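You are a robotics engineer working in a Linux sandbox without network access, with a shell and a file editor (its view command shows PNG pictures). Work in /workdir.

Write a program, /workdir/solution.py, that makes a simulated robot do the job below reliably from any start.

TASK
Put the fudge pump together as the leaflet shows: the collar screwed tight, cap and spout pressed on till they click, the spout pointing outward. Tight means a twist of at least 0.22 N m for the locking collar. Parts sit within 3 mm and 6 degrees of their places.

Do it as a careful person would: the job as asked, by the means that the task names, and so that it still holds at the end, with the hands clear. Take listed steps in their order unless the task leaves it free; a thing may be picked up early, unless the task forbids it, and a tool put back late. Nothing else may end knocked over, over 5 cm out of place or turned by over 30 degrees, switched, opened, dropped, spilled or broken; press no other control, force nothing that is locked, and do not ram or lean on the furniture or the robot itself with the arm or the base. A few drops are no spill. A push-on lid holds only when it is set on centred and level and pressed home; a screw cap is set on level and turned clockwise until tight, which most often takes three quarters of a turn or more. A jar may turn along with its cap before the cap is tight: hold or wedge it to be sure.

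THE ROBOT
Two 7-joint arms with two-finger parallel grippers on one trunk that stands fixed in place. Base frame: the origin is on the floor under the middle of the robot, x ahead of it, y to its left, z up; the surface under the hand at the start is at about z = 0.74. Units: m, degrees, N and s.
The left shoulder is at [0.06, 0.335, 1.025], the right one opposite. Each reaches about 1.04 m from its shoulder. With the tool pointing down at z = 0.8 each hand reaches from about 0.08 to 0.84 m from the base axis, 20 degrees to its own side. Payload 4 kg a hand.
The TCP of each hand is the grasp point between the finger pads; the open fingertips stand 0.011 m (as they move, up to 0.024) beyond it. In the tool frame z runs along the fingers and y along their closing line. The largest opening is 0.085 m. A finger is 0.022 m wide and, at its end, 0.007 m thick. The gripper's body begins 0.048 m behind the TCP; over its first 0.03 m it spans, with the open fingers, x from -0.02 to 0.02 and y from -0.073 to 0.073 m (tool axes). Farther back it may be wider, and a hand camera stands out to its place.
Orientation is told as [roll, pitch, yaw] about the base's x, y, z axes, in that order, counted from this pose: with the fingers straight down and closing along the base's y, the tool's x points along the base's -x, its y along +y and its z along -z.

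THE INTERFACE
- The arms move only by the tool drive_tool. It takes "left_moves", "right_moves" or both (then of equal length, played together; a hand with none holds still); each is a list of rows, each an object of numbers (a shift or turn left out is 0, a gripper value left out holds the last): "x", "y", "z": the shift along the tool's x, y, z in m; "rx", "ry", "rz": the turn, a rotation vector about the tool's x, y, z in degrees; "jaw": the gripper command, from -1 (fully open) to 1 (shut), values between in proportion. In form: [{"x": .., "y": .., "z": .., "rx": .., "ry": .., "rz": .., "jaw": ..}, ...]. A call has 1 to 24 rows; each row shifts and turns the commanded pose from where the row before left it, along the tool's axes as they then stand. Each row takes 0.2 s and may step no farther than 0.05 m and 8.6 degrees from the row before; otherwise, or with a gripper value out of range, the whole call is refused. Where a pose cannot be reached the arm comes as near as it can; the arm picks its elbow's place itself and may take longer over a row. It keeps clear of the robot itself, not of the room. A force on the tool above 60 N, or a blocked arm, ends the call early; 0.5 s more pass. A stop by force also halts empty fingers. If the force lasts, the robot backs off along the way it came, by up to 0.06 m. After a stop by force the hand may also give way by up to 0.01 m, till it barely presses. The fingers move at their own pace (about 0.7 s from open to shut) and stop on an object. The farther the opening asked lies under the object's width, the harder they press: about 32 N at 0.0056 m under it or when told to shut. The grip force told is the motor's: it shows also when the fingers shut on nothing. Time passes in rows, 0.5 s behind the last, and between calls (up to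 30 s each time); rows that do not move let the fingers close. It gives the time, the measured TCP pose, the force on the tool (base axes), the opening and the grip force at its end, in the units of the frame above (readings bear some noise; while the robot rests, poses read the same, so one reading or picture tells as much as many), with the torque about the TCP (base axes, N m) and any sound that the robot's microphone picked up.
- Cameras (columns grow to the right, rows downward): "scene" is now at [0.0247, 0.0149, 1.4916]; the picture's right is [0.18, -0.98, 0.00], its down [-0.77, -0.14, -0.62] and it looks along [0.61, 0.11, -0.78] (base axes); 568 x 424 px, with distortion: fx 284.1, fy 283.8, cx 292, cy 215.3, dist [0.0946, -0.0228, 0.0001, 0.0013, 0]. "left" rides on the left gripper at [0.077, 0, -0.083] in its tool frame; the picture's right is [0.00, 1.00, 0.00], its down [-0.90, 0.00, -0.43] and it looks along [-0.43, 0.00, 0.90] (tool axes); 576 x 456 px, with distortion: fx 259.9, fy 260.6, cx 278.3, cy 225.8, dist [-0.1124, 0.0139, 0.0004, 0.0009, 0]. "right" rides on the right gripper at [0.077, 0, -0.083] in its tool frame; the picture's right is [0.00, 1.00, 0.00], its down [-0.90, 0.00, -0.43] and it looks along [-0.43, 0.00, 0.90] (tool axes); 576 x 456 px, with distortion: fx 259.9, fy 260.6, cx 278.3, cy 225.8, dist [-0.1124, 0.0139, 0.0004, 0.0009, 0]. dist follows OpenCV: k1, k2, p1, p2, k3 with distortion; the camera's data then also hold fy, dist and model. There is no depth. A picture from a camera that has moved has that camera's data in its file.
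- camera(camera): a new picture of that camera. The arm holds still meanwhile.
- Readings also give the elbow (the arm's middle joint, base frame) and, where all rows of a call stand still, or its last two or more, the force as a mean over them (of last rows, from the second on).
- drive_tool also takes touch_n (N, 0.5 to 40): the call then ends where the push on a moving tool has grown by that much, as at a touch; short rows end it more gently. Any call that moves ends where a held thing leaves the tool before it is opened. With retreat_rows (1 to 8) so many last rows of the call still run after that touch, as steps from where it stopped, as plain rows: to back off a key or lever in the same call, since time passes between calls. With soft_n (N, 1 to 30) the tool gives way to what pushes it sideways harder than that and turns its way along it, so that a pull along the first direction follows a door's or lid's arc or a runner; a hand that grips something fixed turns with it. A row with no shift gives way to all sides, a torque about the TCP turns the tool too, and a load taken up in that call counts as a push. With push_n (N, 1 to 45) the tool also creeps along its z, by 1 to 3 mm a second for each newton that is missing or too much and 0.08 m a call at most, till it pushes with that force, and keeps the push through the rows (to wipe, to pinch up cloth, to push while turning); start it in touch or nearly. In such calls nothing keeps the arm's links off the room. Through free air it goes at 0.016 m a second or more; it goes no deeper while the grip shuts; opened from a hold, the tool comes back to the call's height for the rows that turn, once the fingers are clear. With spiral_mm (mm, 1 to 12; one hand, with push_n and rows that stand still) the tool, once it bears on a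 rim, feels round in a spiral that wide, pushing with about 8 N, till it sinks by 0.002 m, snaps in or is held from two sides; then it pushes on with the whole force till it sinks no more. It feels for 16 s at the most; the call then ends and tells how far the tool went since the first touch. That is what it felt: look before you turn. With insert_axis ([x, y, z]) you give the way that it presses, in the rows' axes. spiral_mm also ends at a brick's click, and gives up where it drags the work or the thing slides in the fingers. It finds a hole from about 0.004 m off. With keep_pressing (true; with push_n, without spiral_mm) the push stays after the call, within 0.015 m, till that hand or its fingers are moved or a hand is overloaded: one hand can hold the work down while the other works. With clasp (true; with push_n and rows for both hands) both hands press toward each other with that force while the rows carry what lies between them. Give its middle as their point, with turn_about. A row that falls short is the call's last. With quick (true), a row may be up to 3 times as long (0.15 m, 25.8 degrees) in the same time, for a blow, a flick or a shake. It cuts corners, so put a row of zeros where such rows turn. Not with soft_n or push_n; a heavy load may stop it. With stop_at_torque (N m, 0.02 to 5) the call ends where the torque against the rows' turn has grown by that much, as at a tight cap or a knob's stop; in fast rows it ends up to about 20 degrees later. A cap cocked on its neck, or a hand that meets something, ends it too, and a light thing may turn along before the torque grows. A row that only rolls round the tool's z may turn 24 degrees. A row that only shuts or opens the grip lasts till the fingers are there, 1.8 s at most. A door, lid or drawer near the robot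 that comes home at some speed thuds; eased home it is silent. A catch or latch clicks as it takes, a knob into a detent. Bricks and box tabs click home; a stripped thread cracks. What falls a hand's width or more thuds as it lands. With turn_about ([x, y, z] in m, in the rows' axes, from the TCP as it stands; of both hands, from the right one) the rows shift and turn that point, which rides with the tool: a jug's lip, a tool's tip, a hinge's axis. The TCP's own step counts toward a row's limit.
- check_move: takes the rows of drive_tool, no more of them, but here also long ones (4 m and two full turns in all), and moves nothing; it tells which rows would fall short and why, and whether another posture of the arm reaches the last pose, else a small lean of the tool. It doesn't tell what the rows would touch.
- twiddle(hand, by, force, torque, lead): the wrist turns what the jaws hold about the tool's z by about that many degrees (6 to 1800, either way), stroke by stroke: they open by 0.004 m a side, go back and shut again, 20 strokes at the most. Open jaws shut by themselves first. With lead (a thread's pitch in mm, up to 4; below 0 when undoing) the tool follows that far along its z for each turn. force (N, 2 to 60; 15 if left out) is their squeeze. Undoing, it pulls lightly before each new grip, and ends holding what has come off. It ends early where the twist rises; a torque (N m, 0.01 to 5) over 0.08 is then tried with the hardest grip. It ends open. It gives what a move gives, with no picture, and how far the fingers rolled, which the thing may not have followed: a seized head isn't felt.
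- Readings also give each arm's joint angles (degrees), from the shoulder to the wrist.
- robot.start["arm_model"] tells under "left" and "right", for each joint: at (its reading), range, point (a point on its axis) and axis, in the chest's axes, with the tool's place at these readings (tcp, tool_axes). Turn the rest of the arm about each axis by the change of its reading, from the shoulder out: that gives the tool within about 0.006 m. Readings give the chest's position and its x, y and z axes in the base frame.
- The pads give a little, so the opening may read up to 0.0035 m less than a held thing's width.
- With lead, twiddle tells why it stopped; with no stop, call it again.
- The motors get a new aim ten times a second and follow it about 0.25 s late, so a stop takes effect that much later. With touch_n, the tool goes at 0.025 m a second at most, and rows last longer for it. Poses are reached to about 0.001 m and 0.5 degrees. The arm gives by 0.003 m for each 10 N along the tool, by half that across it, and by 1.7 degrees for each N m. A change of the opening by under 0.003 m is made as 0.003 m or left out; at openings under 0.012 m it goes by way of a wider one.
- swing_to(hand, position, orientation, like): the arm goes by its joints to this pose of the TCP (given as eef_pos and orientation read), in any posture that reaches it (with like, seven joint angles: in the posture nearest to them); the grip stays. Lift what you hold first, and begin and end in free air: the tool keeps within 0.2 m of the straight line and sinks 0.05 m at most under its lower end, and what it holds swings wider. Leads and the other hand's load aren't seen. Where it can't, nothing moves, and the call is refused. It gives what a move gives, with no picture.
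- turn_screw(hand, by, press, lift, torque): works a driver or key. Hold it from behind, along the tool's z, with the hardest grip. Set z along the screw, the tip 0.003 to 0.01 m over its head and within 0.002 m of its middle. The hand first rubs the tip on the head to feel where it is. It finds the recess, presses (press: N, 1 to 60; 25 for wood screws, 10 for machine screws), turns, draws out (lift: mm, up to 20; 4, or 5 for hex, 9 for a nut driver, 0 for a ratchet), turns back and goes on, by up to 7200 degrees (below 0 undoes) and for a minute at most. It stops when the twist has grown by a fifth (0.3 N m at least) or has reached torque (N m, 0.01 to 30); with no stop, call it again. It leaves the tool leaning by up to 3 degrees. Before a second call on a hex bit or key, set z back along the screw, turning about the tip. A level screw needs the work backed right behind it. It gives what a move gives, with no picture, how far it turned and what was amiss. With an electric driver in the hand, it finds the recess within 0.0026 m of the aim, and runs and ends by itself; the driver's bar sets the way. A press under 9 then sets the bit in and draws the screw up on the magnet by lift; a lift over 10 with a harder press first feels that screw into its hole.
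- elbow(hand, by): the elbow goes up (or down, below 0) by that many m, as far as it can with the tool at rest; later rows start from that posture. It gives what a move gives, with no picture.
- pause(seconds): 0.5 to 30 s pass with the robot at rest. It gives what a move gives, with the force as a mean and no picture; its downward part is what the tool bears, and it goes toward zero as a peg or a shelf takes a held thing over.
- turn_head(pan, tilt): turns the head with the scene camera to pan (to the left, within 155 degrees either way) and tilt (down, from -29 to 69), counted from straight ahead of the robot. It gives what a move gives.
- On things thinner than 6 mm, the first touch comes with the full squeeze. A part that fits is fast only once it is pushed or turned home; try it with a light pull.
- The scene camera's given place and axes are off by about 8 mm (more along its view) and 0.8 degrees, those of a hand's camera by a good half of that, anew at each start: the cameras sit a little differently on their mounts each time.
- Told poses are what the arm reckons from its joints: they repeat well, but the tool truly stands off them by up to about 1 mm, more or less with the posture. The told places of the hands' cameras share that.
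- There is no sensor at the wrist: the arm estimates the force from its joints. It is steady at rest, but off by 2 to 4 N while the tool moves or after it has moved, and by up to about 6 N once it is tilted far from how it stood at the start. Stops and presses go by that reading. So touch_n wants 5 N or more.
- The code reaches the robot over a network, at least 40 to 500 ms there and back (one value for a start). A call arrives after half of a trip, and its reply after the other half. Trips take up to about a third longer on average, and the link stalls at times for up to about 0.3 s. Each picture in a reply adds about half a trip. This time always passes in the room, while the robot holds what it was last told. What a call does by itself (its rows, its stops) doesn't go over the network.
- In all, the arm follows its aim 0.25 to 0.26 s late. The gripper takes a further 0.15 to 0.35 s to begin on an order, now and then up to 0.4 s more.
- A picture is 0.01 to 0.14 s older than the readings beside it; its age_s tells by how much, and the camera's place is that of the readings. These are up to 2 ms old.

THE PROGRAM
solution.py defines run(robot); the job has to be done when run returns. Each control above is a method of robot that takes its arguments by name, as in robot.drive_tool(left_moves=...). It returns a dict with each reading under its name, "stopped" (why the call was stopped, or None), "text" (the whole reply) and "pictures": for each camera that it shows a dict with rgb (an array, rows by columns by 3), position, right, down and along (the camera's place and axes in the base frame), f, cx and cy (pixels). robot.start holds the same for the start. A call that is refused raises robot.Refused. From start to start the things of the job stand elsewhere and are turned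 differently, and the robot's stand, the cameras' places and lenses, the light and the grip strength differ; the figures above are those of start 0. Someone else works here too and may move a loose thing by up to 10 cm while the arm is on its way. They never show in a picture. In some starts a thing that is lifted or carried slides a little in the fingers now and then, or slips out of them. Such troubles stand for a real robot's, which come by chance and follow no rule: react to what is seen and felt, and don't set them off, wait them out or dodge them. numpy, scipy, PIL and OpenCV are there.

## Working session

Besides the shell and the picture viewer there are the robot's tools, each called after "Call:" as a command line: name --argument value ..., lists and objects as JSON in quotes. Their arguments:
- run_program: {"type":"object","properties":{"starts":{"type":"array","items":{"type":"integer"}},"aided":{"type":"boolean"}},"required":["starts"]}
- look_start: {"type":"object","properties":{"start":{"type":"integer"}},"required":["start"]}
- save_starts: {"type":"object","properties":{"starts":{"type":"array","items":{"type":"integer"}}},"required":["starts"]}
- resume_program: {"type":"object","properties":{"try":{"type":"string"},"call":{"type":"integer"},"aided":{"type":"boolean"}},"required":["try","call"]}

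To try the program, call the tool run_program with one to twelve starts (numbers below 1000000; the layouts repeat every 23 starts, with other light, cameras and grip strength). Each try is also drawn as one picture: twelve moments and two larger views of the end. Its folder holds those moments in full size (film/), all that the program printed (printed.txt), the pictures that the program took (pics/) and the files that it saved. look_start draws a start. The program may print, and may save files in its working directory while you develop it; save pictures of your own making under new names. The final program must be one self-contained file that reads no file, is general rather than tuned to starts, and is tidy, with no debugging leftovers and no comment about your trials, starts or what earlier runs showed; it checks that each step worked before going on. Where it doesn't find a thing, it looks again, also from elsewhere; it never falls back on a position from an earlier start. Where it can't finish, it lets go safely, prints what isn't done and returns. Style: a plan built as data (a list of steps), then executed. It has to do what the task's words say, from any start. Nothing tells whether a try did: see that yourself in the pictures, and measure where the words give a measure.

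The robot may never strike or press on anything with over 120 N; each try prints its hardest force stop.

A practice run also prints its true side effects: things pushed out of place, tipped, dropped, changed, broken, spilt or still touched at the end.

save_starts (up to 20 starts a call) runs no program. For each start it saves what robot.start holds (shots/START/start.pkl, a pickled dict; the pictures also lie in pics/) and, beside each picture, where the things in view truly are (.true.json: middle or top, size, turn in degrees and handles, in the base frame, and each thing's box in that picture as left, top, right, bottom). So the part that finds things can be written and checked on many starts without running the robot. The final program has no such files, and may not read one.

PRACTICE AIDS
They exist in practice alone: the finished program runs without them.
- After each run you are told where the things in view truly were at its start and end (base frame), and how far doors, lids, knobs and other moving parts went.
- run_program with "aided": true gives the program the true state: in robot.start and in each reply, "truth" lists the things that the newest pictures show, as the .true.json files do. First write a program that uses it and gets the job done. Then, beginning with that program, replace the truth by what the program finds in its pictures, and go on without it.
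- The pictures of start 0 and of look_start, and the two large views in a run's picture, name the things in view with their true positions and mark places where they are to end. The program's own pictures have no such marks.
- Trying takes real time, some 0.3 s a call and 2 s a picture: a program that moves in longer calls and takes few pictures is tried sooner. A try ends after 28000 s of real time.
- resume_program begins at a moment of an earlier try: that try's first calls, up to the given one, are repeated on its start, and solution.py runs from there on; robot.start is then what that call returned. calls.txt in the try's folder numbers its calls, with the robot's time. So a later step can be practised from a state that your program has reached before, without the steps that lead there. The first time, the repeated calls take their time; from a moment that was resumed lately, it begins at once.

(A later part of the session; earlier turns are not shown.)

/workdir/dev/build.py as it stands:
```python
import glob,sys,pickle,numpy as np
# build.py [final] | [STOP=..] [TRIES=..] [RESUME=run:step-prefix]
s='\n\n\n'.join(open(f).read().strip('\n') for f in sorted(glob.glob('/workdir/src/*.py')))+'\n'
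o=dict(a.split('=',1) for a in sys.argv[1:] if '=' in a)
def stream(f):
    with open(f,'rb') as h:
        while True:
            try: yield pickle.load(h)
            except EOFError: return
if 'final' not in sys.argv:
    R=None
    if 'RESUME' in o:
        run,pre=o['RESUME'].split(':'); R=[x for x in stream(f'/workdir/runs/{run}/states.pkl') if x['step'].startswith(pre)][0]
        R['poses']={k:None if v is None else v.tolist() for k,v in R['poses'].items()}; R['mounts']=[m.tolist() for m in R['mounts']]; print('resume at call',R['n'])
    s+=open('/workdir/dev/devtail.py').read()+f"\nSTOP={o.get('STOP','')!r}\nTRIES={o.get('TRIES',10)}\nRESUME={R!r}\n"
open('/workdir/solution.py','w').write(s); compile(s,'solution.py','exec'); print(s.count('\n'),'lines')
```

```bash
cd /workdir && python dev/build.py final && python dev/lint.py && cat src/50_job.py | sed -n 1,240p
```

```text
1843 lines
unused def run
undefined set()
long []
# ---------------------------------------------------------------- doing the job

TOUCH = 7             # the rise in force that counts as a touch, in N
BEARING = 30          # how hard the hand bears on the collar while it turns it, in N
TIGHT = 0.5           # the rise in the torque reading from which the collar counts as tight, in N m
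STROKE = 120          # how far the collar is turned in one grip, in degrees
LEAD = 2              # how far it sinks with each turn, in mm
MISSES = 2            # how often a part is offered to its seat before it is set down and taken anew
PIPE = 12 * MM        # how thick the spout's pipe is
# Ways in which a part may have slipped in the fingers: its swing in degrees, its drop in mm, and how unlikely that is.
SLIPS = ((0, 0, 0), (-14, 0, 0.02), (14, 0, 0.02), (-28, 0, 0.04), (28, 0, 0.04), (0, 8, 0.08))


class Worker:
    """Gets about, looks at things, and takes and leaves them."""

    def __init__(self, robot, things):
        self.arms = [Arm(robot, "left"), Arm(robot, "right")]
        self.scene = Scene(things)
        self.pump = self.scene.pump
        self.planner = Planner(self.scene, self.arms)
        self.views = []

    def travel(self, arm, goal, swivel=0):
        for other in self.arms:
            if other is not arm:
                self.park(other)
        self.move(arm, goal, swivel)

    def move(self, arm, goal, swivel):
        *vias, last = self.planner.route(arm, goal, swivel)
        for via in vias:
            if min(np.abs(via - arm.joints).max(), np.abs(via - last).max()) > 1:
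                arm.swing(via)
        arm.swing(last, goal)
        arm.rest()

    def park(self, arm):
        if not arm.parked:
            self.move(arm, frame(leaning(0, 10), (0.36, 1.4 * arm.shoulder[1], 1.02)), 0)
            arm.parked = True

    def survey(self):
        """Pictures of the whole table."""
        views, height = [], 0.93 + max(self.pump.shape.skin[:, 2].max() - 0.12, 0)
        stops = [(0.41, 0.13), (0.56, 0.13), (0.71, 0.13), (0.71, 0.39), (0.56, 0.39), (0.41, 0.39)]
        for arm in self.arms:
            shots = []
            for x, y in stops:
                place = (x - 0.01 * self.planner.whim, 0.03 + y * np.sign(arm.shoulder[1]), height)
                self.travel(arm, frame(leaning(0, 10 + (x > 0.7) * (15 + 200 * (height - 0.93))), place))
                arm.open_wide()
                shots.append((arm.picture(), arm.pose))
            if arm.mount is MOUNT:
                arm.mount = calibrated_mount([picture for picture, _ in shots])
            views += [View(picture, tool, arm.mount, OPEN) for picture, tool in shots]
        return views

    def take_stock(self, *_):
        """Finds the things whose places are not known."""
        self.views = []
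        views = self.survey()
        self.scene.update(views)
        for thing in self.scene.things:
            if thing.pose is None:
                self.scene.find(thing, views)
        if self.pump.pose is None:
            raise Setback("the pump's body is not to be seen")

    def look_round(self, point, skip, count=3, straight=False):
        """New views of a point, by which all things in sight but those to skip are followed."""
        self.views = []
        for choice in self.planner.viewpoints(point, skip, count, straight):
            self.travel(choice.arm, choice.tool, choice.swivel)
            choice.arm.open_wide()
            self.views.append(choice.arm.look())
        if not self.views:
            raise Setback("there is no place to look from")
        self.scene.update(self.views, skip)

    def inspect(self, thing):
        """Finds a thing anew from close by: first where it was, then further off, then anywhere."""
        for _ in range(4):
            if thing.pose is None:
                self.take_stock()
            if thing.pose is None:
                break
            place = thing.place
            self.look_round(place, [thing])
            if not self.scene.find(thing, self.views, nearby=True):
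                thing.forget()
            elif np.linalg.norm(thing.place - place) < 0.025:
                return
        thing.forget()
        raise Setback(f"the {thing.name} is not to be seen")

    def sight_pump(self, views, part=None):
        """Corrects the pump's pose, by a seated part's key too; it may have been shoved a little."""
        pump = self.pump
        pump.pose[2, 3] = TABLE
        if self.scene.gone(pump, views):
            self.scene.find(pump, views, nearby=True)
            raise Setback("the pump has been moved")
        shape = pump.shape.plus(part.key, part.seat.local(part.seat.home)) if part else pump.shape
        views, blurs = self.scene.only(views, pump, part), np.repeat([5, 3, 1.5], 4)
        shoved, scores = climbed(shape, pump.pose @ spin([0, -8, 8]), views, (2.5, 2.5, 0, 0, 0, 3), blurs, pump.pivot)
        fits = np.array([refined(shape, start, views, FLAT_SIGMAS, pump.pivot)
                         for start in (pump.pose, shoved[scores.argmax()])])
        pump.pose = levelled(fits[np.argmax(likeness(shape, fits, views, 1.0, 256) - (0, 0.015))])

    def sight_load(self, arm, view):
        """Corrects where the held part sits between the fingers, which may have let it slide or swing."""
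        part, pivot, views = arm.load, arm.handle.middle, [view.exclude([])]
        if part.wiry:
            return
        shape, pose = part.gripped or part.shape, arm.pose @ arm.held
        closing, along = arm.pose[:3, 1], (pose @ arm.handle.pose)[:3, 2]
        axes = np.c_[np.cross(closing, along), closing, along]
        sigmas = np.array([3, 0.3, 2, 0.3, 6 * any(part.tilts), 4 * (not part.round)]) + 0.01
        swings, drops, costs = np.transpose(SLIPS if any(part.tilts) else SLIPS[:1])
        starts = nudged(pose, np.c_[np.outer(-drops * MM, Z), np.outer(np.radians(swings), closing)], pivot)
        slid, _ = climbed(shape.seen_from(pose, view), starts, views, sigmas, np.repeat([4, 2.5, 1.5], 4), pivot, axes,
                          stiffness=0.01)
        fits = [refined(shape, start, views, 0.4 * sigmas, pivot, axes) for start in (pose, *slid)]
        stayed, *moved = (likeness(shape.seen_from(fit, view), fit[None], views, 1.0)[0] for fit in fits)
        part.pose = fits[np.argmax([max(1.15 * stayed, stayed + 0.04), *moved - costs])]
        arm.held = inverse(arm.pose) @ part.pose

    def grasp(self, part, choice, handle, pose):
        """Comes to a handle, looks once more, shuts the fingers on it and lifts the part."""
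        arm, part.pose = choice.arm, pose
        arm.jaw(handle.width * MM + SLACK)
        self.travel(arm, backed(choice.tool, OUTLOOK), choice.swivel)
        view = arm.look()
        if self.scene.update([view], [part]):
            raise Setback("something has been moved")
        if self.scene.gone(part, [view]):
            part.escapes += 1
            if part.escapes % 2 == 0:
                part.forget()
            raise Setback(f"the {part.name} is not where it was")
        self.scene.refit(part, self.views + [view])
        if part.round:
            part.pose = unspun(pose, part.pose, handle.middle)
        tool = unspun(pose, part.pose, handle.middle) @ inverse(pose) @ choice.tool
        arm.reach(backed(tool, 0.025), touch_n=TOUCH + 3)
        if arm.glide(tool, 0.005, touch_n=TOUCH + 1):
            if arm.miss(tool) > 3 * MM:
                raise Setback(f"the fingers met something on the way to the {part.name}")
            arm.glide(raised(arm.pose, 1.5 * MM))
        elif arm.miss(tool) > 0.8 * MM:
            arm.glide(tool)
        arm.jaw(0)
        if arm.opening < 4 * MM:
            part.forget()
        if not handle.fits(arm.opening):
            raise Setback(f"the fingers did not shut on the {part.name} as they should")
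        arm.load, arm.handle, arm.misses = part, handle, 0
        arm.held = handle.squared(inverse(arm.pose) @ part.pose)
        self.lift(arm)
        return arm

    def lift(self, arm):
        """Raises the hand straight up till it and its load are clear of everything."""
        rises = np.arange(0.03, 0.15, 0.01)
        clear = self.scene.room(raised(arm.pose, rises[:, None]), arm.bulk(), [arm.load]) > 4 * MM
        arm.glide(raised(arm.pose, rises[np.argmax(clear)]), 0.01)
        arm.check_load()

    def carry_over(self, arm, goal):
        """Brings the load to where the camera sees the goal; gives the index of the pose chosen."""
        choice = self.planner.placing(arm, arm.load, arm.handle, arm.held, goal)
        if not np.isfinite(choice.cost):
            arm.misses += 1
            raise Setback(f"the {arm.load.name} cannot be set down as it sits in the hand")
        self.travel(arm, stood_back(raised(goal.poses[choice.index], goal.rise) @ inverse(arm.held)), choice.swivel)
        arm.check_load()
        return choice.index

    def set_down(self, arm):
        """Leaves the load on a free place of the table."""
        goal = self.planner.table_goal(arm.load, arm.handle, arm.held)
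        pose = goal.poses[self.carry_over(arm, goal)]
        self.sight_load(arm, arm.look())
        arm.reach(raised(pose, goal.rise) @ inverse(arm.held), 2 * MM)
        idle = arm.upthrust()
        arm.glide(raised(pose, -4 * MM) @ inverse(arm.held), 0.003, touch_n=TOUCH)
        arm.release(idle)

    def move_aside(self, part):
        found = self.planner.picking(part, aside=True)
        if not found:
            part.forget()
            raise Setback(f"the {part.name} cannot be grasped where it seems to lie")
        arm = self.grasp(part, *found)
        arm.misses = MISSES
        self.set_down(arm)

    def holder(self, part):
        return next((arm for arm in self.arms if arm.load is part), None)

    def recover(self):
        """Notes what the hands still hold, and takes them back from whatever they are at."""
        for arm in self.arms:
            if arm.parked:
                continue
            arm.rest()
            hemmed = self.planner.gaps(arm, arm.joints[None])[0][0] < 0.012
            if arm.load:
                arm.load.pose = arm.pose @ arm.held
                if not arm.handle.fits(arm.opening):
                    arm.load.pose[2, 3], arm.load = TABLE, None
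            if hemmed and arm.load:
                self.lift(arm)
            elif hemmed:
                arm.jaw(min(arm.opening + SLACK * arm.shut, OPEN))
                arm.glide(backed(arm.pose, STANDOFF), 0.01)

    def empty_hands(self, *_):
        for arm in self.arms:
            if arm.load:
                self.set_down(arm)

    def stand_clear(self, *_):
        for arm in self.arms:
            self.park(arm)


class Fitter(Worker):
    """The actions that the plan names. Each can be run again after a setback, and leaves out what is done."""

    def on_seat(self, part, height, yaw=0):
        return self.pump.pose @ part.seat.local(height, yaw)

    def near_seat(self, part):
        """Whether a part was last known to be at its seat."""
        seated = carry(self.on_seat(part, 0), part.pivot[None])[0]
        places = part.vain if part.pose is None else [part.place]
        return any(np.linalg.norm((place - seated)[:2]) < 0.03 for place in places)
```

```bash
cd /workdir && cat src/50_job.py | sed -n 240,460p; cat src/60_plan.py
```

```text
    def sight_seat(self, part):
        """Looks for a part on its seat; gives its height over home and its yaw, or None if it is not there."""
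        seat, before = part.seat, part.pose
        yaw = 0 if before is None else heading(before[:3, 0]) - heading(self.pump.pose[:3, 0])
        part.pose = self.on_seat(part, seat.home, yaw)
        point = carry(part.pose, part.handles[0].middle[None])[0]
        self.look_round(point, [part, self.pump], 1 if seat.drops else 3, seat.drops)
        stood = self.pump.pose
        self.sight_pump(self.views, part if part.key else None)
        home, views = self.on_seat(part, seat.home), [view.exclude([]) for view in self.views]
        shape = part.shape if seat.drops else part.shape.plus(self.pump.shape, inverse(seat.local(seat.home)), False)
        rises, yaws = (0,) if seat.drops else (0, 3, 6, 9), (0,) if part.round else range(0, 360, 6)
        starts = np.array([raised(home, rise * MM) @ spin(yaw) for rise in rises for yaw in yaws])
        starts = starts[np.argsort(-likeness(shape, starts, views, 2))[:4]]
        sigmas = (0.7, 0.7, 0 if seat.drops else 1.5, 0, 0, 0 if part.round else 3)
        fits, scores = climbed(shape, starts, views, sigmas, np.repeat([2, 1.4, 1], 3), np.zeros(3))
        fit = fits[np.argmax(scores - 6 * np.abs((fits - home)[:, 2, 3]))]
        rise = (fit - home)[2, 3]
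        if scores.max() < seat.sure or not -5 * MM < rise < 10 * MM:
            part.pose, self.pump.pose = before, stood
            return None
        part.pose = fit
        return rise, wrapped(heading(fit[:3, 0]) - heading(home[:3, 0]))

    def take(self, part):
        """Grasps a part that is not on its seat yet, if need be by way of a free place on the table."""
        seat, arm = part.seat, self.holder(part)
        if arm and arm.misses < MISSES:
            return
        if arm:
            self.set_down(arm)
        seen = self.near_seat(part) and self.sight_seat(part)
        highest = (seat.end - seat.home + max(seat.play, 3)) * MM
        if seen and seen[0] < highest and (part.clicked or not seat.click):
            return
        for _ in range(4):
            if not seen:
                self.inspect(part)
            found, seen = not (part.upright and tilt(part.pose) > 30) and self.planner.picking(part), None
            if found:
                return self.grasp(part, *found)
            self.move_aside(part)
        raise Setback(f"the {part.name} cannot be brought to the pump")

    def gauge(self, ball):
        """The fingers tell which of the two balls it is, and so which the other is."""
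        arm = self.holder(ball)
        for other in self.scene.things:
            if arm and other.shape is BALL:
                small = (arm.opening < arm.handle.width * MM) == (other is ball)
                other.seat, other.gripped = SMALL_VALVE if small else LARGE_VALVE

    def make_room(self, *_):
        """Moves aside the parts that the finished pump would hem in."""
        finished = Thing("finished pump", FINISHED, (0, 0, 0), pose=self.pump.pose)
        for part in self.scene.known():
            if part.seat and np.linalg.norm((part.place - self.pump.place)[:2]) < 0.2:
                self.scene.things.append(finished)
                hemmed = not self.planner.picking(part, aside=True)
                self.scene.things.remove(finished)
                if hemmed:
                    self.inspect(part)
                    self.move_aside(part)

    def rod_offset(self, view):
        """How far the top of the plunger's rod stands beside the barrel's axis."""
        top = self.pump.pose @ shift(np.array([BARREL, 0, ROD_TOP]) * MM)
        fit = climbed(ROD, top[None], [view], (1.5, 1.5, 0, 0, 0, 0), (2, 2, 1.5, 1, 1), np.zeros(3))[0][0]
        return (refined(ROD, fit, [view], (1, 1, 0.2, 0.5, 0.5, 0.01), np.zeros(3)) - top)[:3, 3] * (1, 1, 0)

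    def line_up(self, arm):
        """Brings the load to just over its last mouth; gives its yaw there."""
        part, seat = arm.load, arm.load.seat
        yaw = seat.yaws[self.carry_over(arm, self.planner.seat_goal(part, arm.handle, arm.held))]
        view = arm.look()
        self.sight_load(arm, view)
        if len(seat.mouths) == 1:
            self.sight_pump([view])
        offset = shift(self.rod_offset(view) if seat.mouths == (ROD_TOP,) else np.zeros(3))
        for mouth in seat.mouths:
            arm.reach(offset @ self.on_seat(part, mouth + 9, yaw) @ inverse(arm.held))
            arm.check_load()
            if not seat.drops:
                view = arm.look()
                self.sight_load(arm, view)
                if tilt(part.pose) > 15:
                    arm.misses += 1
                    raise Setback(f"the {part.name} has swung round in the fingers")
            if mouth != seat.mouths[0]:
                self.pump.pose = levelled(refined(self.pump.shape, self.pump.pose, [view],
                                                  (1, 1, 0.2, 0.01, 0.01, 1), self.pump.pivot))
            arm.reach(offset @ self.on_seat(part, mouth + 4, yaw) @ inverse(arm.held), 0.4 * MM)
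        return yaw

    def put(self, part):
        """Lowers a held part onto its seat and leaves it there."""
        arm, seat = self.holder(part), part.seat
        if not arm:
            return
        arm.misses += 1
        end = self.on_seat(part, seat.end, self.line_up(arm)) @ inverse(arm.held)
        idle, arm.sounds = arm.upthrust(), ""
        arm.glide(end if seat.drops else raised(end, -5 * MM), 0.003, touch_n=TOUCH)
        if arm.above(end) > 3 * MM and seat.feel and not arm.heard_click():
            arm.feel()
        if seat.click and arm.above(end) < seat.snag:
            arm.press(seat.click)
        short, part.clicked = arm.above(end), arm.heard_click()
        if not part.clicked and (short > seat.snag or seat.click):
            arm.ease(idle)
            raise Setback(f"the {part.name} stopped {short / MM:.1f} mm short of its seat")
        arm.release(idle)

    def wind(self, arm, axis, idle):
        """Turns the gripped collar on by a stroke; tells whether it is tight.

        The torque reading is rough, so each stop is put to the test by a few small turns more.
        """
        start, left = heading(arm.pose[:3, 0]), STROKE
        for force in (BEARING / 2, BEARING):
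            arm.drive([{}] * 5, push_n=force)
        while left > 10 and arm.orbit(axis, -left, push_n=BEARING, stop_at_torque=0.28):
            arm.drive([{}] * 5, push_n=BEARING)
            baselines, signs = np.array([idle, min(idle, arm.torque())]), 0
            for _ in range(4):
                arm.orbit(axis, -4, push_n=BEARING)
                signs += np.sum(arm.torque() - baselines > TIGHT)
                if signs > 1:
                    return True
            left = STROKE - (start - heading(arm.pose[:3, 0])) % 360
        return False

    def tighten(self, collar):
        """Screws the collar down, bearing on it so that the body cannot turn along."""
        seat, handle = collar.seat, collar.handles[0]
        opening, yaws = handle.width * MM + 2 * SLACK, np.arange(0.0, 360, 15)
        grip = backed(frame(leaning(0, 0), (handle.span[0] + 1) * MM * Z), fingertip(handle.width * MM))
        stations = [self.on_seat(collar, seat.end, yaws - turned) @ grip for turned in np.linspace(0, STROKE + 12, 3)]
        costs = self.planner.crowding(stations[0], opening, [collar])
        choice = cheapest(self.planner.options(self.arms, [raised(stations[0], 0.025), *stations], costs))
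        if not np.isfinite(choice.cost):
            raise Setback("the collar cannot be reached from above")
        arm, torques, tight = choice.arm, [], False
        arm.jaw(opening)
        self.travel(arm, choice.tool, choice.swivel)
        idle = arm.upthrust()
        for height in np.maximum(seat.end - np.arange(15) * STROKE / 360 * LEAD, seat.home):
            self.sight_pump([arm.look()])
            torques.append(arm.torque())
            arm.reach(self.on_seat(collar, height, yaws[choice.index]) @ grip, 0.8 * MM)
            torques.append(arm.torque())
            arm.jaw(0)
            if not handle.fits(arm.opening):
                raise Setback("the fingers did not shut on the collar")
            tight = self.wind(arm, self.on_seat(collar, 0)[:3, 3], np.mean(torques))
            arm.ease(idle)
            arm.jaw(opening)
            if tight:
                break
        arm.glide(raised(arm.pose, 0.025), 0.01)
        if not tight:
            raise Setback("the collar does not come tight")

    def spout_grip(self, spout, yaw, by):
        """How to turn the seated spout by its level pipe: choice, tool pose, and whether it is to be pressed so."""
        centre = self.on_seat(spout, spout.seat.end)
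        along, side, lean, roll = np.array(list(product((7, 20, 32), (0, 180), (0, 15, 30, -15), (0, 25, -25)))).T
        grips = frame(turn(X, roll) @ leaning(side, lean), np.c_[along, 0 * along, 0 * along + 62] * MM)
        stations = [centre @ spin(yaw + by * share) @ backed(grips, 8 * MM) for share in (0, 0.5, 1)]
        presses = (along == 7) & (roll == 0) & (by == -yaw)
        costs = 5 * ~presses + np.abs(lean) / 15 + np.abs(roll) / 15
        costs += sum(self.planner.crowding(station, PIPE + SLACK, [spout]) for station in stations)
        choice = cheapest(self.planner.options(self.arms, [backed(stations[0], STANDOFF), *stations], costs))
        if not np.isfinite(choice.cost):
            raise Setback("the spout cannot be reached from above")
        return choice, stations[0][choice.index], presses[choice.index]

    def turn_spout(self, spout):
        """Turns the spout outward on its tube, and presses it home if the grip allows; tells whether it clicked."""
        seen = self.sight_seat(spout)
        if not seen:
            raise Setback("the spout is not on its tube")
        by = -np.clip(seen[1], -65, 65)
        choice, tool, presses = self.spout_grip(spout, seen[1], by)
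        arm, centre = choice.arm, self.on_seat(spout, spout.seat.end)
        arm.jaw(PIPE + SLACK)
        self.travel(arm, choice.tool, choice.swivel)
        arm.reach(tool, step=0.006, touch_n=TOUCH + 3)
        idle, arm.sounds = arm.upthrust(), ""
        arm.jaw(0)
        if abs(arm.opening - PIPE) > 3 * MM:
            raise Setback("the fingers did not shut on the spout")
        arm.orbit(centre[:3, 3], by)
        arm.rest()
        if presses:
            arm.press(30)
            arm.ease(idle)
        arm.jaw(PIPE + SLACK)
        arm.glide(backed(arm.pose, STANDOFF), 0.01)
        spout.pose = centre @ spin(seen[1] + by)
        return arm.heard_click()

    def click_outward(self, spout):
        if not any(self.turn_spout(spout) for _ in range(4)):
            raise Setback("the spout does not click")

    def accept(self, part):
        """Checks by sight that a part sits at home; from then on it counts as a piece of the pump."""
        seen = self.sight_seat(part)
        if not seen or seen[0] > part.seat.play * MM or abs(seen[1]) > 6 and not part.round:
            raise Setback(f"the {part.name} is not seen in its place")
        if not part.seat.drops:
            self.pump.shape = self.pump.shape.plus(part.shape, part.seat.local(part.seat.home))
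        self.scene.things.remove(part)
# ---------------------------------------------------------------- the plan

LARGE_VALVE = Seat(BARREL, 15, (NECK_TOP,), NECK_TOP + 1, drops=True, sure=1.1), Shape().ball(9)
SMALL_VALVE = Seat(TUBE, 94, (TUBE_TOP,), TUBE_TOP + 1, drops=True, sure=1.45), Shape().ball(7)


def inventory():
    """The things on the table, in the order in which they are searched for: the plainest to see first."""
    ring = dict(shape=RING, anchor=(0, 0, 7), tilts=(0, 30, 90), sure=0.3, flips=True,
                handles=(Handle(25.7, (0, 14), (1.5, 3, 5), 35, (0, 180, 90)),))
    ball = dict(shape=BALL, anchor=(0, 0, 8), grid=2.5, sure=0.6, seat=LARGE_VALVE[0],
                handles=(Handle(15.8, (6, 9), (1.5, 3, 4.5), 0),))
    return [
        Thing("leaflet", LEAFLET, (20, 0, 40), rolls=120, grid=6, facing=30),
        Thing("small board", SMALL_BOARD, (0, 0, 8), rolls=60, grid=7),
        Thing("large board", LARGE_BOARD, (0, 0, 8), rolls=60, grid=7),
        Thing("body", BODY, (BARREL, 0, NECK_TOP), rolls=24, grid=5),
        Thing("cover", COVER, (-54.5, 0, 12), (0, 9), rolls=36, grid=5, round=False, key=COVER,
              seat=Seat(BARREL + 6.5, 100, (ROD_TOP, NECK_TOP), feel=False, yaws=(0,)),
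              handles=(Handle(14.8, (3, 19), (4.3, 7), 6, foot=(-54.5, 0, 0),
                              bearings=(0, 20, -20, 40, -40, 180, 160, -160, 140, -140)),)),
        Thing("first ring", seat=Seat(BARREL, 138, (ROD_TOP,)), **ring),
        Thing("second ring", seat=Seat(BARREL, 152, (ROD_TOP,)), **ring),
        Thing("cap", CAP, (0, 0, 23), (0, 70, 180), sure=0.3, seat=Seat(BARREL, 176, (ROD_TOP,), click=16),
              handles=(Handle(37.1, (18, 28), (10, 13), 35, (0, 70)), Handle(22.6, (0, 17), (-6, -9), None, (70,)))),
        Thing("collar", COLLAR, (0, 0, 25), (0, 10, 110, 180), grid=4,
              seat=Seat(BARREL, 104, (ROD_TOP,), 110, play=1.2),
              handles=(Handle(39.2, (20, 34), (21, 23), 35, (0, 90)), Handle(53.2, (0, 19), (2, -6), None, (0, 90)))),
        Thing("plunger", PLUNGER, (0, 0, 9), (0, 96), upright=True, seat=Seat(BARREL, 72, (NECK_TOP,), play=6),
              handles=(Handle(11.5, (70, 116), (75, 92), 5, (0, 96)), Handle(11.5, (20, 70), (24, 40), None, (0, 96)),
                       Handle(33.8, (0, 18), (-2, 2), None, (96,)))),
        Thing("spout", SPOUT, (0, 0, 10), (101, -101), rolls=45, round=False, key=RISER,
              seat=Seat(TUBE, 104, (TUBE_TOP,), 105.5, sure=0.25, yaws=tuple(range(-90, 91, 15)), yaw_cost=0.015),
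              handles=(Handle(28.8, (1, 21), (3, 6), 82, (100,)), Handle(11.9, (22, 50), (25,), 82, (100,)),
                       Handle(11.9, (10, 42), (12, 18), None, (90,), foot=(0, 0, 61.6), pitch=87.7))),
        Thing("spring", SPRING, (0, 0, 25), (0, 90), rolls=3, sure=0.28, flips=True, wiry=True, upright=True,
              seat=Seat(BARREL, 22, (NECK_TOP,), 91, drops=True, sure=0.4),
              handles=(Handle(33.1, (25, 50), (30, 34), 35, (0, 180, 90)),)),
        Thing("first ball", **ball),
        Thing("second ball", **ball),
    ]


# The leaflet's steps: what is to be done, with which part, and by which actions.
PLAN = [
    ("find the parts", None, ("take_stock",)),
    ("drop one valve ball in", "first ball", ("take", "gauge", "put", "accept")),
    ("drop the other valve ball in", "second ball", ("take", "gauge", "put", "accept")),
    ("put the spring in", "spring", ("take", "put", "accept")),
    ("put the plunger in", "plunger", ("take", "put", "accept")),
    ("make room round the pump", None, ("empty_hands", "make_room")),
    ("put the cover on", "cover", ("take", "put", "accept")),
    ("screw the collar on tight", "collar", ("take", "put", "tighten", "accept")),
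    ("put the first ring on", "first ring", ("take", "put", "accept")),
    ("put the second ring on", "second ring", ("take", "put", "accept")),
    ("press the cap on", "cap", ("take", "put", "accept")),
    ("press the spout on, pointing outward", "spout", ("take", "put", "click_outward", "accept")),
]
LAST_STEP = ("take the hands away", None, ("empty_hands", "stand_clear"))


def attempt(fitter, step, tries=10):
    """Carries a step out, trying again after setbacks; tells whether it is done."""
    what, name, actions = step
    for count in range(tries):
        try:
            fitter.planner.whim = 0.7 * min(count, 5)
            fitter.recover()
            for action in actions:
                getattr(fitter, action)(fitter.scene.named.get(name))
            return True
        except Setback as setback:
            print(f"{what}: {setback}")
    return False


def run(robot):
    fitter, steps = Fitter(robot, inventory()), list(PLAN)
    while steps and attempt(fitter, steps[0]):
        steps.pop(0)
    if not attempt(fitter, LAST_STEP, 3):
        print("The hands could not be taken away.")
    print("Not done: " + "; ".join(step[0] for step in steps) if steps else "The pump is put together.")
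```

```bash
cd /workdir && cat src/30_arm.py src/40_planning.py
```

```text
# ---------------------------------------------------------------- the arms

SLACK = 12 * MM       # how much wider than a handle the fingers open
STANDOFF = 45 * MM    # how far the hand draws back from a part
OUTLOOK = 55 * MM     # from how far back it has a last look at a part that it comes to take
SAG = 0.3             # how far a held part may swing down between the pads, in radians


class Setback(Exception):
    """Something did not go as it should; the step may be tried again."""


class Refusal(Setback):
    """The robot would not make a move."""


def backed(tool, by):
    return tool @ shift(-by * Z)


def raised(pose, by):
    return shift(by * Z) @ pose


def row(by, twist):
    return dict(zip(("x", "y", "z", "rx", "ry", "rz"), map(float, (*by, *twist))))


class Arm:
    """One arm: its readings, its kinematics and its plain motions."""
    DOWN = np.diag([-1.0, 1, -1])
    SWIVELS = (0, 35, -35)
    MARGINS = np.array([10, 6, 10, 5, 10, 3, 10])

    def __init__(self, robot, side):
        self.robot, self.side, self.reply = robot, side, robot.start
        model = robot.start["arm_model"][side]
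        chest = frame(np.array(robot.start["chest axes"]).T, robot.start["chest position"])
        self.at = np.array(model["at"])
        self.low, self.high = np.array(model["range"]).T + np.outer((1, -1), self.MARGINS)
        self.low[5] = 5
        self.points, self.axes = carry(chest, np.array(model["point"])), unit(model["axis"] @ chest[:3, :3].T)
        self.tool = chest @ frame(np.array(model["tool_axes"]).T, model["tcp"])
        self.shoulder = self.points[1]
        self.mount, self.parked, self.shut, self.sounds = MOUNT, False, False, ""
        self.load, self.handle, self.held, self.misses = None, None, None, 0

    def read(self, name):
        return np.array(self.reply[f"{self.side}_{name}"], float)

    @property
    def pose(self):
        axes = Rotation.from_euler("xyz", self.read("orientation"), degrees=True).as_matrix() @ self.DOWN
        return frame(axes, self.read("eef_pos"))

    @property
    def joints(self):
        return self.read("joint angles")

    @property
    def opening(self):
        return float(self.read("gripper_width"))

    def forward(self, joints):
        """Tool poses, joint places and joint axes for rows of joint angles."""
        rotation, offset = np.tile(np.eye(3), (len(joints), 1, 1)), np.zeros((len(joints), 3))
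        points, axes = [], []
        for point, axis, angle in zip(self.points, self.axes, (joints - self.at).T):
            points.append(rotation @ point + offset)
            axes.append(rotation @ axis)
            rotation = rotation @ turn(axis, angle)
            offset = points[-1] - rotation @ point
        return frame(rotation, offset) @ self.tool, np.stack(points, 1), np.stack(axes, 1)

    def solve(self, tools, swivel):
        """Elbow-up joint angles for tool poses at a given roll of the upper arm, and how awkward they are."""
        joints = np.tile([0.0, 45, swivel, 65, 0, 65, 0], (len(tools), 1))
        joints[:, 0] = heading(tools[:, :3, 3] - 0.31 * tools[:, :3, 2] - self.shoulder) * self.axes[0, 2]
        busy, reached = np.arange(len(tools)), np.zeros(len(tools), bool)
        for _ in range(25):
            now, points, axes = self.forward(joints[busy])
            twist = Rotation.from_matrix(tools[busy, :3, :3] @ np.swapaxes(now[:, :3, :3], 1, 2)).as_rotvec()
            error = np.c_[tools[busy, :3, 3] - now[:, :3, 3], 0.25 * twist]
            slopes = np.concatenate([np.cross(axes, now[:, None, :3, 3] - points), 0.25 * axes], 2)
            slopes[:, 2] = 0
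            step = np.linalg.solve(slopes @ np.swapaxes(slopes, 1, 2) + 2e-4 * np.eye(7), slopes @ error[..., None])
            step = np.degrees(step[..., 0] / np.maximum(np.abs(step).max(1), 1))
            joints[busy] = wrapped(joints[busy] + step)
            joints[:, 1::2] = np.clip(joints[:, 1::2], self.low[1::2], self.high[1::2])
            reached[busy] = np.linalg.norm(error, axis=1) < 0.3 * MM
            busy = busy[~reached[busy]]
            if not len(busy):
                break
        room = np.minimum(joints - self.low, self.high - joints)
        cost = (np.maximum(1 - room / 22, 0) ** 2).sum(1) * 2 + abs(swivel) / 100
        return joints, np.where(reached & (room >= 0).all(1), cost, np.inf)

    def forearm(self, joints):
        """Spheres (centre and radius) that cover the forearm."""
        points = self.forward(joints)[1]
        centres = np.linspace(points[:, 3], points[:, 5], 5, axis=1)
        return np.concatenate([centres, np.full(centres.shape[:2] + (1,), 0.06)], 2)

    def bulk(self):
        """Spheres that cover the hand and what it holds, however that may sag, in the tool frame."""
        spheres = hand_spheres(self.opening)
        if self.load:
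            skin = self.load.shape.skin
            spheres = np.r_[spheres, np.c_[carry(self.held, skin), 2 * MM + SAG * self.handle.levers(skin)]]
        return spheres

    def call(self, control, **arguments):
        """Runs a control; gives the reason why it stopped early, if it did."""
        try:
            self.reply = getattr(self.robot, control)(**arguments)
        except self.robot.Refused as refusal:
            raise Refusal(f"{control} was refused: {refusal}")
        self.sounds += str(self.reply.get("heard") or "")
        return self.reply["stopped"]

    def rest(self):
        self.call("pause", seconds=0.5)

    def drive(self, rows, **options):
        self.parked = False
        for first in range(0, len(rows), 24):
            stop = self.call("drive_tool", **{f"{self.side}_moves": rows[first:first + 24]}, **options)
            if stop:
                return stop

    def glide(self, goal, step=0.02, **options):
        """A straight move to a tool pose, then a rest."""
        change = inverse(self.pose) @ goal
        twist = Rotation.from_matrix(change[:3, :3]).as_rotvec(degrees=True)
        count = int(max(np.linalg.norm(change[:3, 3]) / step, np.linalg.norm(twist) / 6)) + 1
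        shifts = change[:3, 3] / count @ turn(twist, np.arange(count) / count)
        stop = self.drive([row(by, twist / count) for by in shifts], **options)
        self.rest()
        return stop

    def miss(self, goal):
        return float(np.linalg.norm(self.pose[:3, 3] - goal[:3, 3]))

    def reach(self, goal, within=0.6 * MM, **options):
        """A straight move through free air, corrected by the readings."""
        for _ in range(4):
            if self.glide(goal, **options):
                raise Setback("the hand was stopped on its way")
            if self.miss(goal) < within:
                return
        if self.miss(goal) > within + 3 * MM:
            raise Setback("the arm fell short")

    def swing(self, joints, goal=None, halvings=4):
        """A move by the joints. A long one is made in halves, and so is one that the robot refuses."""
        self.parked = False
        if np.abs(joints - self.joints)[:6].max() < 45 or not halvings:
            tool = self.forward(joints[None])[0][0] if goal is None else goal
            angles = Rotation.from_matrix(tool[:3, :3] @ self.DOWN).as_euler("xyz", degrees=True)
            try:
                stop = self.call("swing_to", hand=self.side, position=tool[:3, 3].tolist(),
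                                 orientation=angles.tolist(), like=joints.tolist())
                if stop:
                    raise Setback(f"the arm was stopped on its way: {stop}")
                return
            except Refusal:
                if not halvings:
                    raise
        self.swing((self.joints + joints) / 2, None, halvings - 1)
        self.swing(joints, goal, halvings - 1)

    def jaw(self, opening):
        self.shut = opening == 0
        self.drive([{"jaw": float(np.clip(1 - 2 * opening / OPEN, -1, 1))}])
        self.rest()

    def open_wide(self):
        if self.opening < OPEN - 2 * MM:
            self.jaw(OPEN)

    def check_load(self):
        if not self.handle.fits(self.opening):
            raise Setback(f"the {self.load.name} has slipped out of the fingers")

    def above(self, tool):
        return self.pose[2, 3] - tool[2, 3]

    def heard_click(self):
        return "snap" in self.sounds or "click" in self.sounds

    def picture(self):
        self.rest()
        return self.robot.camera(camera=self.side)["pictures"][self.side]

    def look(self):
        return View(self.picture(), self.pose, self.mount, self.opening)

    def upthrust(self):
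        return self.read("contact_force")[2]

    def torque(self):
        return self.read("moment")[2]

    def orbit(self, centre, angle, **options):
        """Turns the tool about the vertical through a point."""
        count = int(abs(angle) / 5.2) + 1
        change = inverse(self.pose) @ shift(centre) @ spin(angle / count) @ shift(-centre) @ self.pose
        twist = Rotation.from_matrix(change[:3, :3]).as_rotvec(degrees=True)
        return self.drive([row(change[:3, 3], twist)] * count, **options)

    def feel(self):
        """Feels round for a hole under what the hand holds, and lets it sink."""
        self.drive([{}, {}], push_n=8, spiral_mm=3, insert_axis=(-self.pose[2, :3]).tolist())
        self.rest()

    def press(self, force):
        """Goes straight down till the hand bears so much more."""
        self.glide(raised(self.pose, -force * 1.1 * MM), 1.5 * MM, touch_n=force)

    def ease(self, idle):
        """Takes the push off, till the hand bears no more than it did in free air or begins to rise."""
        for _ in range(6):
            excess, before = self.upthrust() - idle, self.pose
            if excess < 3:
                break
            self.glide(raised(before, excess / 1.8 * MM))
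            if excess < 6 and self.above(before) > 0.5 * MM:
                break

    def release(self, idle):
        """Lets the load go where it rests, and draws the hand back."""
        self.ease(idle)
        self.load.pose = self.pose @ self.held
        self.jaw(self.handle.width * MM + SLACK)
        self.load = None
        self.glide(backed(self.pose, STANDOFF), 0.01)
# ---------------------------------------------------------------- choosing poses and ways

HOVER = 12 * MM       # how high over a mouth a part arrives, even if it sags
CRUISE = 0.88         # nothing that stands loose on the table is this high
TOO_DEAR = 50         # the cost from which a grasp is not worth trying
LEANS = (0, 12, 24, 35, 45, 60, 75, 82, 90, *range(105, 346, 15))


@dataclass
class Choice:
    """One way to do something with an arm."""
    cost: float = np.inf
    arm: Arm = None
    swivel: float = 0
    tool: np.ndarray = None
    index: int = 0


def cheapest(choices):
    return min(choices, key=lambda choice: choice.cost, default=Choice())


def holds(handle):
    """Tool poses that hold a handle from bearing 0, with their costs."""
    tip, axis = fingertip(handle.width * MM), np.outer(np.linspace(*handle.span, 16), Z) * MM
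    lean, low, back = np.array(list(product(LEANS, handle.lows, (0, 4, 7, -3))), float).T
    height = low + 11 * (np.abs(np.cos(np.radians(lean))) + np.abs(np.sin(np.radians(lean))))
    tools = backed(frame(leaning(0, lean), np.c_[-back, 0 * back, height] * MM), tip - 11 * MM)
    x, _, z = np.moveaxis(carry(inverse(tools), axis), 2, 0)
    purchase = np.clip(np.min([11 * MM - np.abs(x), tip - z, z - tip + 37 * MM], 0), 0, 5 * MM).sum(1)
    purchase /= purchase.max()
    unhandy = 4 if handle.lean is None else np.abs(wrapped(lean - handle.lean)) / 12
    costs = np.minimum(unhandy, 4) + np.abs(back) / 5 + 3 * (1 - purchase)
    return tools[purchase > 0.3], costs[purchase > 0.3]


def stood_back(tools):
    """Poses from which the camera sees what lies under the held part."""
    return shift(-0.045 * (tools[..., :3, 0] + tools[..., :3, 2]) * (1, 1, 0)) @ tools


class Planner:
    def __init__(self, scene, arms):
        self.scene, self.arms = scene, arms
        self.random, self.whim = np.random.default_rng(0), 0.0

    def whims(self, count):
        """Random costs, so that a step that is tried again is tried differently."""
        return self.whim * self.random.random(count)

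    def crowding(self, tools, opening, skip=()):
        """The cost of coming to tool poses with the fingers so far open: infinite if the hand would touch."""
        hand = hand_spheres(opening)
        costs = np.where(self.scene.room(tools, hand, skip) >= 0, 0, np.inf)
        free = tools[costs == 0]
        way = self.scene.room(np.array([backed(free, by) for by in (0.008, 0.02, 0.035, OUTLOOK)]), hand, skip)
        astray = self.scene.room(shift(3 * MM * np.array([X, -X, Y, -Y]))[:, None] @ free, hand, skip)
        costs[costs == 0] = np.where(way.min(0) >= 0, np.maximum(-astray.min(0), 0) / MM * 1.5, np.inf)
        return costs + self.whims(len(tools))

    def options(self, arms, stations, costs, skip=()):
        """For each arm and each tool pose of the first station, the best way through all stations."""
        usable, choices = np.flatnonzero(np.isfinite(costs)), []
        for arm in arms if len(usable) else ():
            totals = []
            for swivel in arm.SWIVELS:
                joints, awkward = map(np.array, zip(*[arm.solve(station[usable], swivel) for station in stations]))
                smooth = np.abs(np.diff(joints, axis=0)).max(axis=(0, 2), initial=0) < 90
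                gaps = np.min([self.scene.clearance(arm.forearm(way), skip) for way in joints], 0)
                total = costs[usable] + awkward.max(0) + 40 * np.maximum(0.07 - gaps, 0)
                totals.append(np.where(smooth & (gaps > 0.022), total, np.inf))
            choices += [Choice(total.min(), arm, arm.SWIVELS[total.argmin()], stations[0][k], k)
                        for k, total in zip(usable, np.transpose(totals)) if np.isfinite(total.min())]
        return choices

    def seat_goal(self, part, handle, _):
        seat = part.seat
        rise = (seat.mouths[0] - seat.end) * MM + HOVER + SAG * handle.levers(part.shape.skin).max()
        return Goal(self.scene.pump.pose @ seat.local(seat.end, seat.yaws), seat.yaw_cost * np.abs(seat.yaws), rise)

    def resting(self, part, handle, held):
        """The best way for a held part to rest: its cost, the hand's lean, and the height of the table under the TCP.

        If the fingers reach lower than the part, it is let go from as near as they allow.
        """
        axis, hand = (held @ handle.pose)[:3, 2], hand_spheres(handle.width * MM + SLACK)
        options = []
        for (rank, rest), side in product(enumerate(handle.rests), (1, -1)):
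            lean = wrapped(np.degrees(np.arctan2(axis[0], -axis[2])) + side * rest)
            tool = frame(leaning(0, lean))
            foot = carry(tool @ held, part.shape.skin)[:, 2].min()
            fall = max(foot - (carry(tool, hand[:, :3])[:, 2] - hand[:, 3]).min() + 0.1 * MM, 0)
            unfit = not -50 < lean < 95, part.upright and rest % 180 > 0
            options.append((2 * rank + 10 * sum(unfit) + 15 * fall / MM, lean, foot - fall))
        return min(options)

    def table_goal(self, part, handle, held):
        """Ways to rest a held part on free places of the table."""
        unsteady, lean, floor = self.resting(part, handle, held)
        poses = frame(leaning(np.arange(0, 360, 30), lean)) @ held
        skins = carry(poses, part.shape.skin)
        middles = (skins.min(1) + skins.max(1)) / 2
        middles[:, 2] = floor
        radius = np.linalg.norm((skins[0] - middles[0])[:, :2], axis=1).max()
        places = np.array(list(product(np.arange(0.39 + radius, 0.7, 0.02), np.arange(-0.4, 0.5, 0.02), [TABLE])))
        spokes = turn(Z, np.arange(0, 360, 15)) @ X
        costs = 5 * np.linalg.norm(places[:, :2] - (0.5, self.scene.pump.pose[1, 3]), axis=1)
        for reach, height, cost in ((radius / 3, 0.012, 50), (radius, 0.012, 50), (radius + 0.02, 0.012, 2),
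                                    (radius + 0.05, 0.06, 2), (radius + 0.07, 0.11, 2)):
            ring = places[:, None] + reach * spokes + height * Z
            costs += cost * (self.scene.clearance(np.dstack([ring, np.full(ring.shape[:2], 0.011)]), [part]) < 0)
        best = np.argsort(costs + self.whims(len(costs)))[:3]
        poses = shift(places[best, None] - middles) @ poses
        return Goal(poses.reshape(-1, 4, 4), np.repeat(costs[best], len(middles)) + unsteady, 0.04)

    def placing(self, arm, part, handle, held, goal):
        """The best of a goal's poses for a part that sits so in the hand."""
        tools = goal.poses @ inverse(held)
        costs = goal.costs + self.crowding(tools, handle.width * MM + SLACK, [part])
        over = raised(tools, goal.rise)
        return cheapest(self.options([arm], [backed(tools, STANDOFF), tools, over, stood_back(over)], costs, [part]))

    def grasps(self, part, handles):
        """Ways to take a part, the best first: choice, handle, the part's pose, and a mark that like grasps share."""
        poses, grasps = [part.pose], []
        if part.flips and tilt(part.pose) > 45:
            poses.append(part.pose @ frame(turn(X, 180), part.shape.skin[:, 2].max() * Z))
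        for pose, handle in product(poses, handles):
            forms, costs = holds(handle)
            stretch = pose @ handle.pose
            bearings = np.array(handle.bearings or heading(stretch[2, :3]) + np.arange(0, 360, 15))
            tools = (stretch @ spin(bearings) @ forms[:, None]).reshape(-1, 4, 4)
            costs = np.add.outer(costs, 0.4 * bool(handle.bearings) * np.arange(len(bearings))).ravel()
            steep = np.flatnonzero(tools[:, 2, 2] < -0.55)
            tools, kinds = tools[steep], steep // len(bearings) if part.round else steep
            costs = costs[steep] + self.crowding(tools, handle.width * MM + SLACK) + 2 * np.abs(tools[:, 2, 1])
            grasps += [(choice, handle, pose, (choice.arm, handle, kinds[choice.index]))
                       for choice in self.options(self.arms, [tools, backed(tools, OUTLOOK)], costs)]
        return sorted(grasps, key=lambda grasp: grasp[0].cost)

    def picking(self, part, aside=False):
        """The best grasp from which a part can be brought to its seat, or else aside to a free place."""
        handles = [handle for handle in part.handles if aside or handle.lean is not None]
        best, least, tried = None, TOO_DEAR, set()
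        for choice, handle, pose, kind in self.grasps(part, handles):
            if choice.cost >= least or len(tried) > (20 if least < TOO_DEAR / 4 else 150):
                break
            held = inverse(choice.tool) @ pose
            if kind not in tried and not (aside and choice.cost + self.resting(part, handle, held)[0] >= least):
                tried.add(kind)
                goal = (self.table_goal if aside else self.seat_goal)(part, handle, held)
                total = choice.cost + self.placing(choice.arm, part, handle, held, goal).cost
                if total < least:
                    best, least = (choice, handle, pose), total
        return best

    def viewpoints(self, point, skip, count, straight=False):
        """Places well apart, or straight above a point, from which one hand's camera sees it."""
        arm = min(self.arms, key=lambda arm: np.linalg.norm(arm.shoulder - point) + 0.04 * arm.parked)
        bearing = heading(point - arm.shoulder)
        offsets = ((0,), (0,)) if straight else ((-0.13, -0.06, 0, 0.04), (-0.07, 0, 0.07))
        lean, ahead, aside, height = np.array(list(product((15, 35, 55), *offsets, (0.995, 1.03, 1.07, 1.11)))).T
        eyes = np.c_[ahead, aside, height] @ turn(Z, bearing).T + point * (1, 1, 0)
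        tools = frame(leaning(bearing, lean), eyes) @ shift(-MOUNT[:3, 3])
        sight = carry(inverse(tools @ MOUNT), point[None])[:, 0]
        rays = np.linspace(point + 0.02 * unit(eyes - point), eyes, 30, axis=1)
        blocked = self.scene.clearance(np.dstack([rays, np.full(rays.shape[:2], 0.008)]), skip) < 0
        costs = 15 * (height - 0.995) + (lean - 15) / 30 + 3 * blocked + self.whims(len(tools))
        across, down = sight[:, :2].T / sight[:, 2]
        costs[(np.abs(across) > 0.55) | (down < -0.3) | (down > 0.4)] += 4
        costs[self.scene.room(tools, hand_spheres(OPEN)) < 0.02] = np.inf
        choices, chosen = self.options([arm], [tools], costs), []
        while choices and len(chosen) < count:
            chosen.append(min(choices, key=lambda choice: choice.cost + sum(
                40 * max(0.13 - np.linalg.norm(eyes[choice.index] - eyes[other.index]), 0) for other in chosen)))
        return chosen

    def gaps(self, arm, way):
        """Clearance and lowest point of the arm and its load at rows of joint angles."""
        hand = placed(arm.forward(way)[0], arm.bulk())
        return (self.scene.clearance(np.concatenate([hand, arm.forearm(way)], 1), [arm.load]),
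                (hand[..., 2] - hand[..., 3]).min(1))

    def route(self, arm, goal, swivel):
        """Joint angles to pass on the way to a tool pose: up, across, and down."""
        joints, cost = arm.solve(goal[None], swivel)
        if not np.isfinite(cost[0]):
            raise Setback("that place is out of reach")
        ends, tools = np.array([arm.joints, joints[0]]), np.array([arm.pose, goal])
        end_gaps, lowest = self.gaps(arm, ends)
        inward = unit((arm.shoulder - tools[:, :3, 3]) * (1, 1, 0))
        best, most = None, 0
        levels, pulls = CRUISE + np.arange(0, 0.26, 0.03), (0, 0.06, 0.12, 0.2)
        for level, *pull in sorted(product(levels, pulls, pulls), key=sum):
            moves = np.outer(np.maximum(level - lowest, 0), Z) + np.c_[pull] * inward
            vias = np.array([arm.solve(via[None], end[2])[0][0] for via, end in zip(shift(moves) @ tools, ends)])
            vias = np.clip(ends + wrapped(vias - ends), arm.low, arm.high)
            across = np.linspace(*vias, int(np.abs(vias[1] - vias[0]).max() / 4) + 3)
            gaps, heights = self.gaps(arm, np.r_[np.linspace(ends, vias, 10).reshape(-1, 7), across])
            safe = min((gaps[:20].reshape(-1, 2) - np.minimum(end_gaps - 2 * MM, 5 * MM)).min() * 8 + 5 * MM,
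                       gaps[20:].min(), heights[20:].min() - CRUISE + 0.03)
            if safe > most:
                best, most = [*vias, ends[1]], safe
            if safe >= 0.018:
                break
        if best is None:
            raise Setback("there is no free way")
        return best
```

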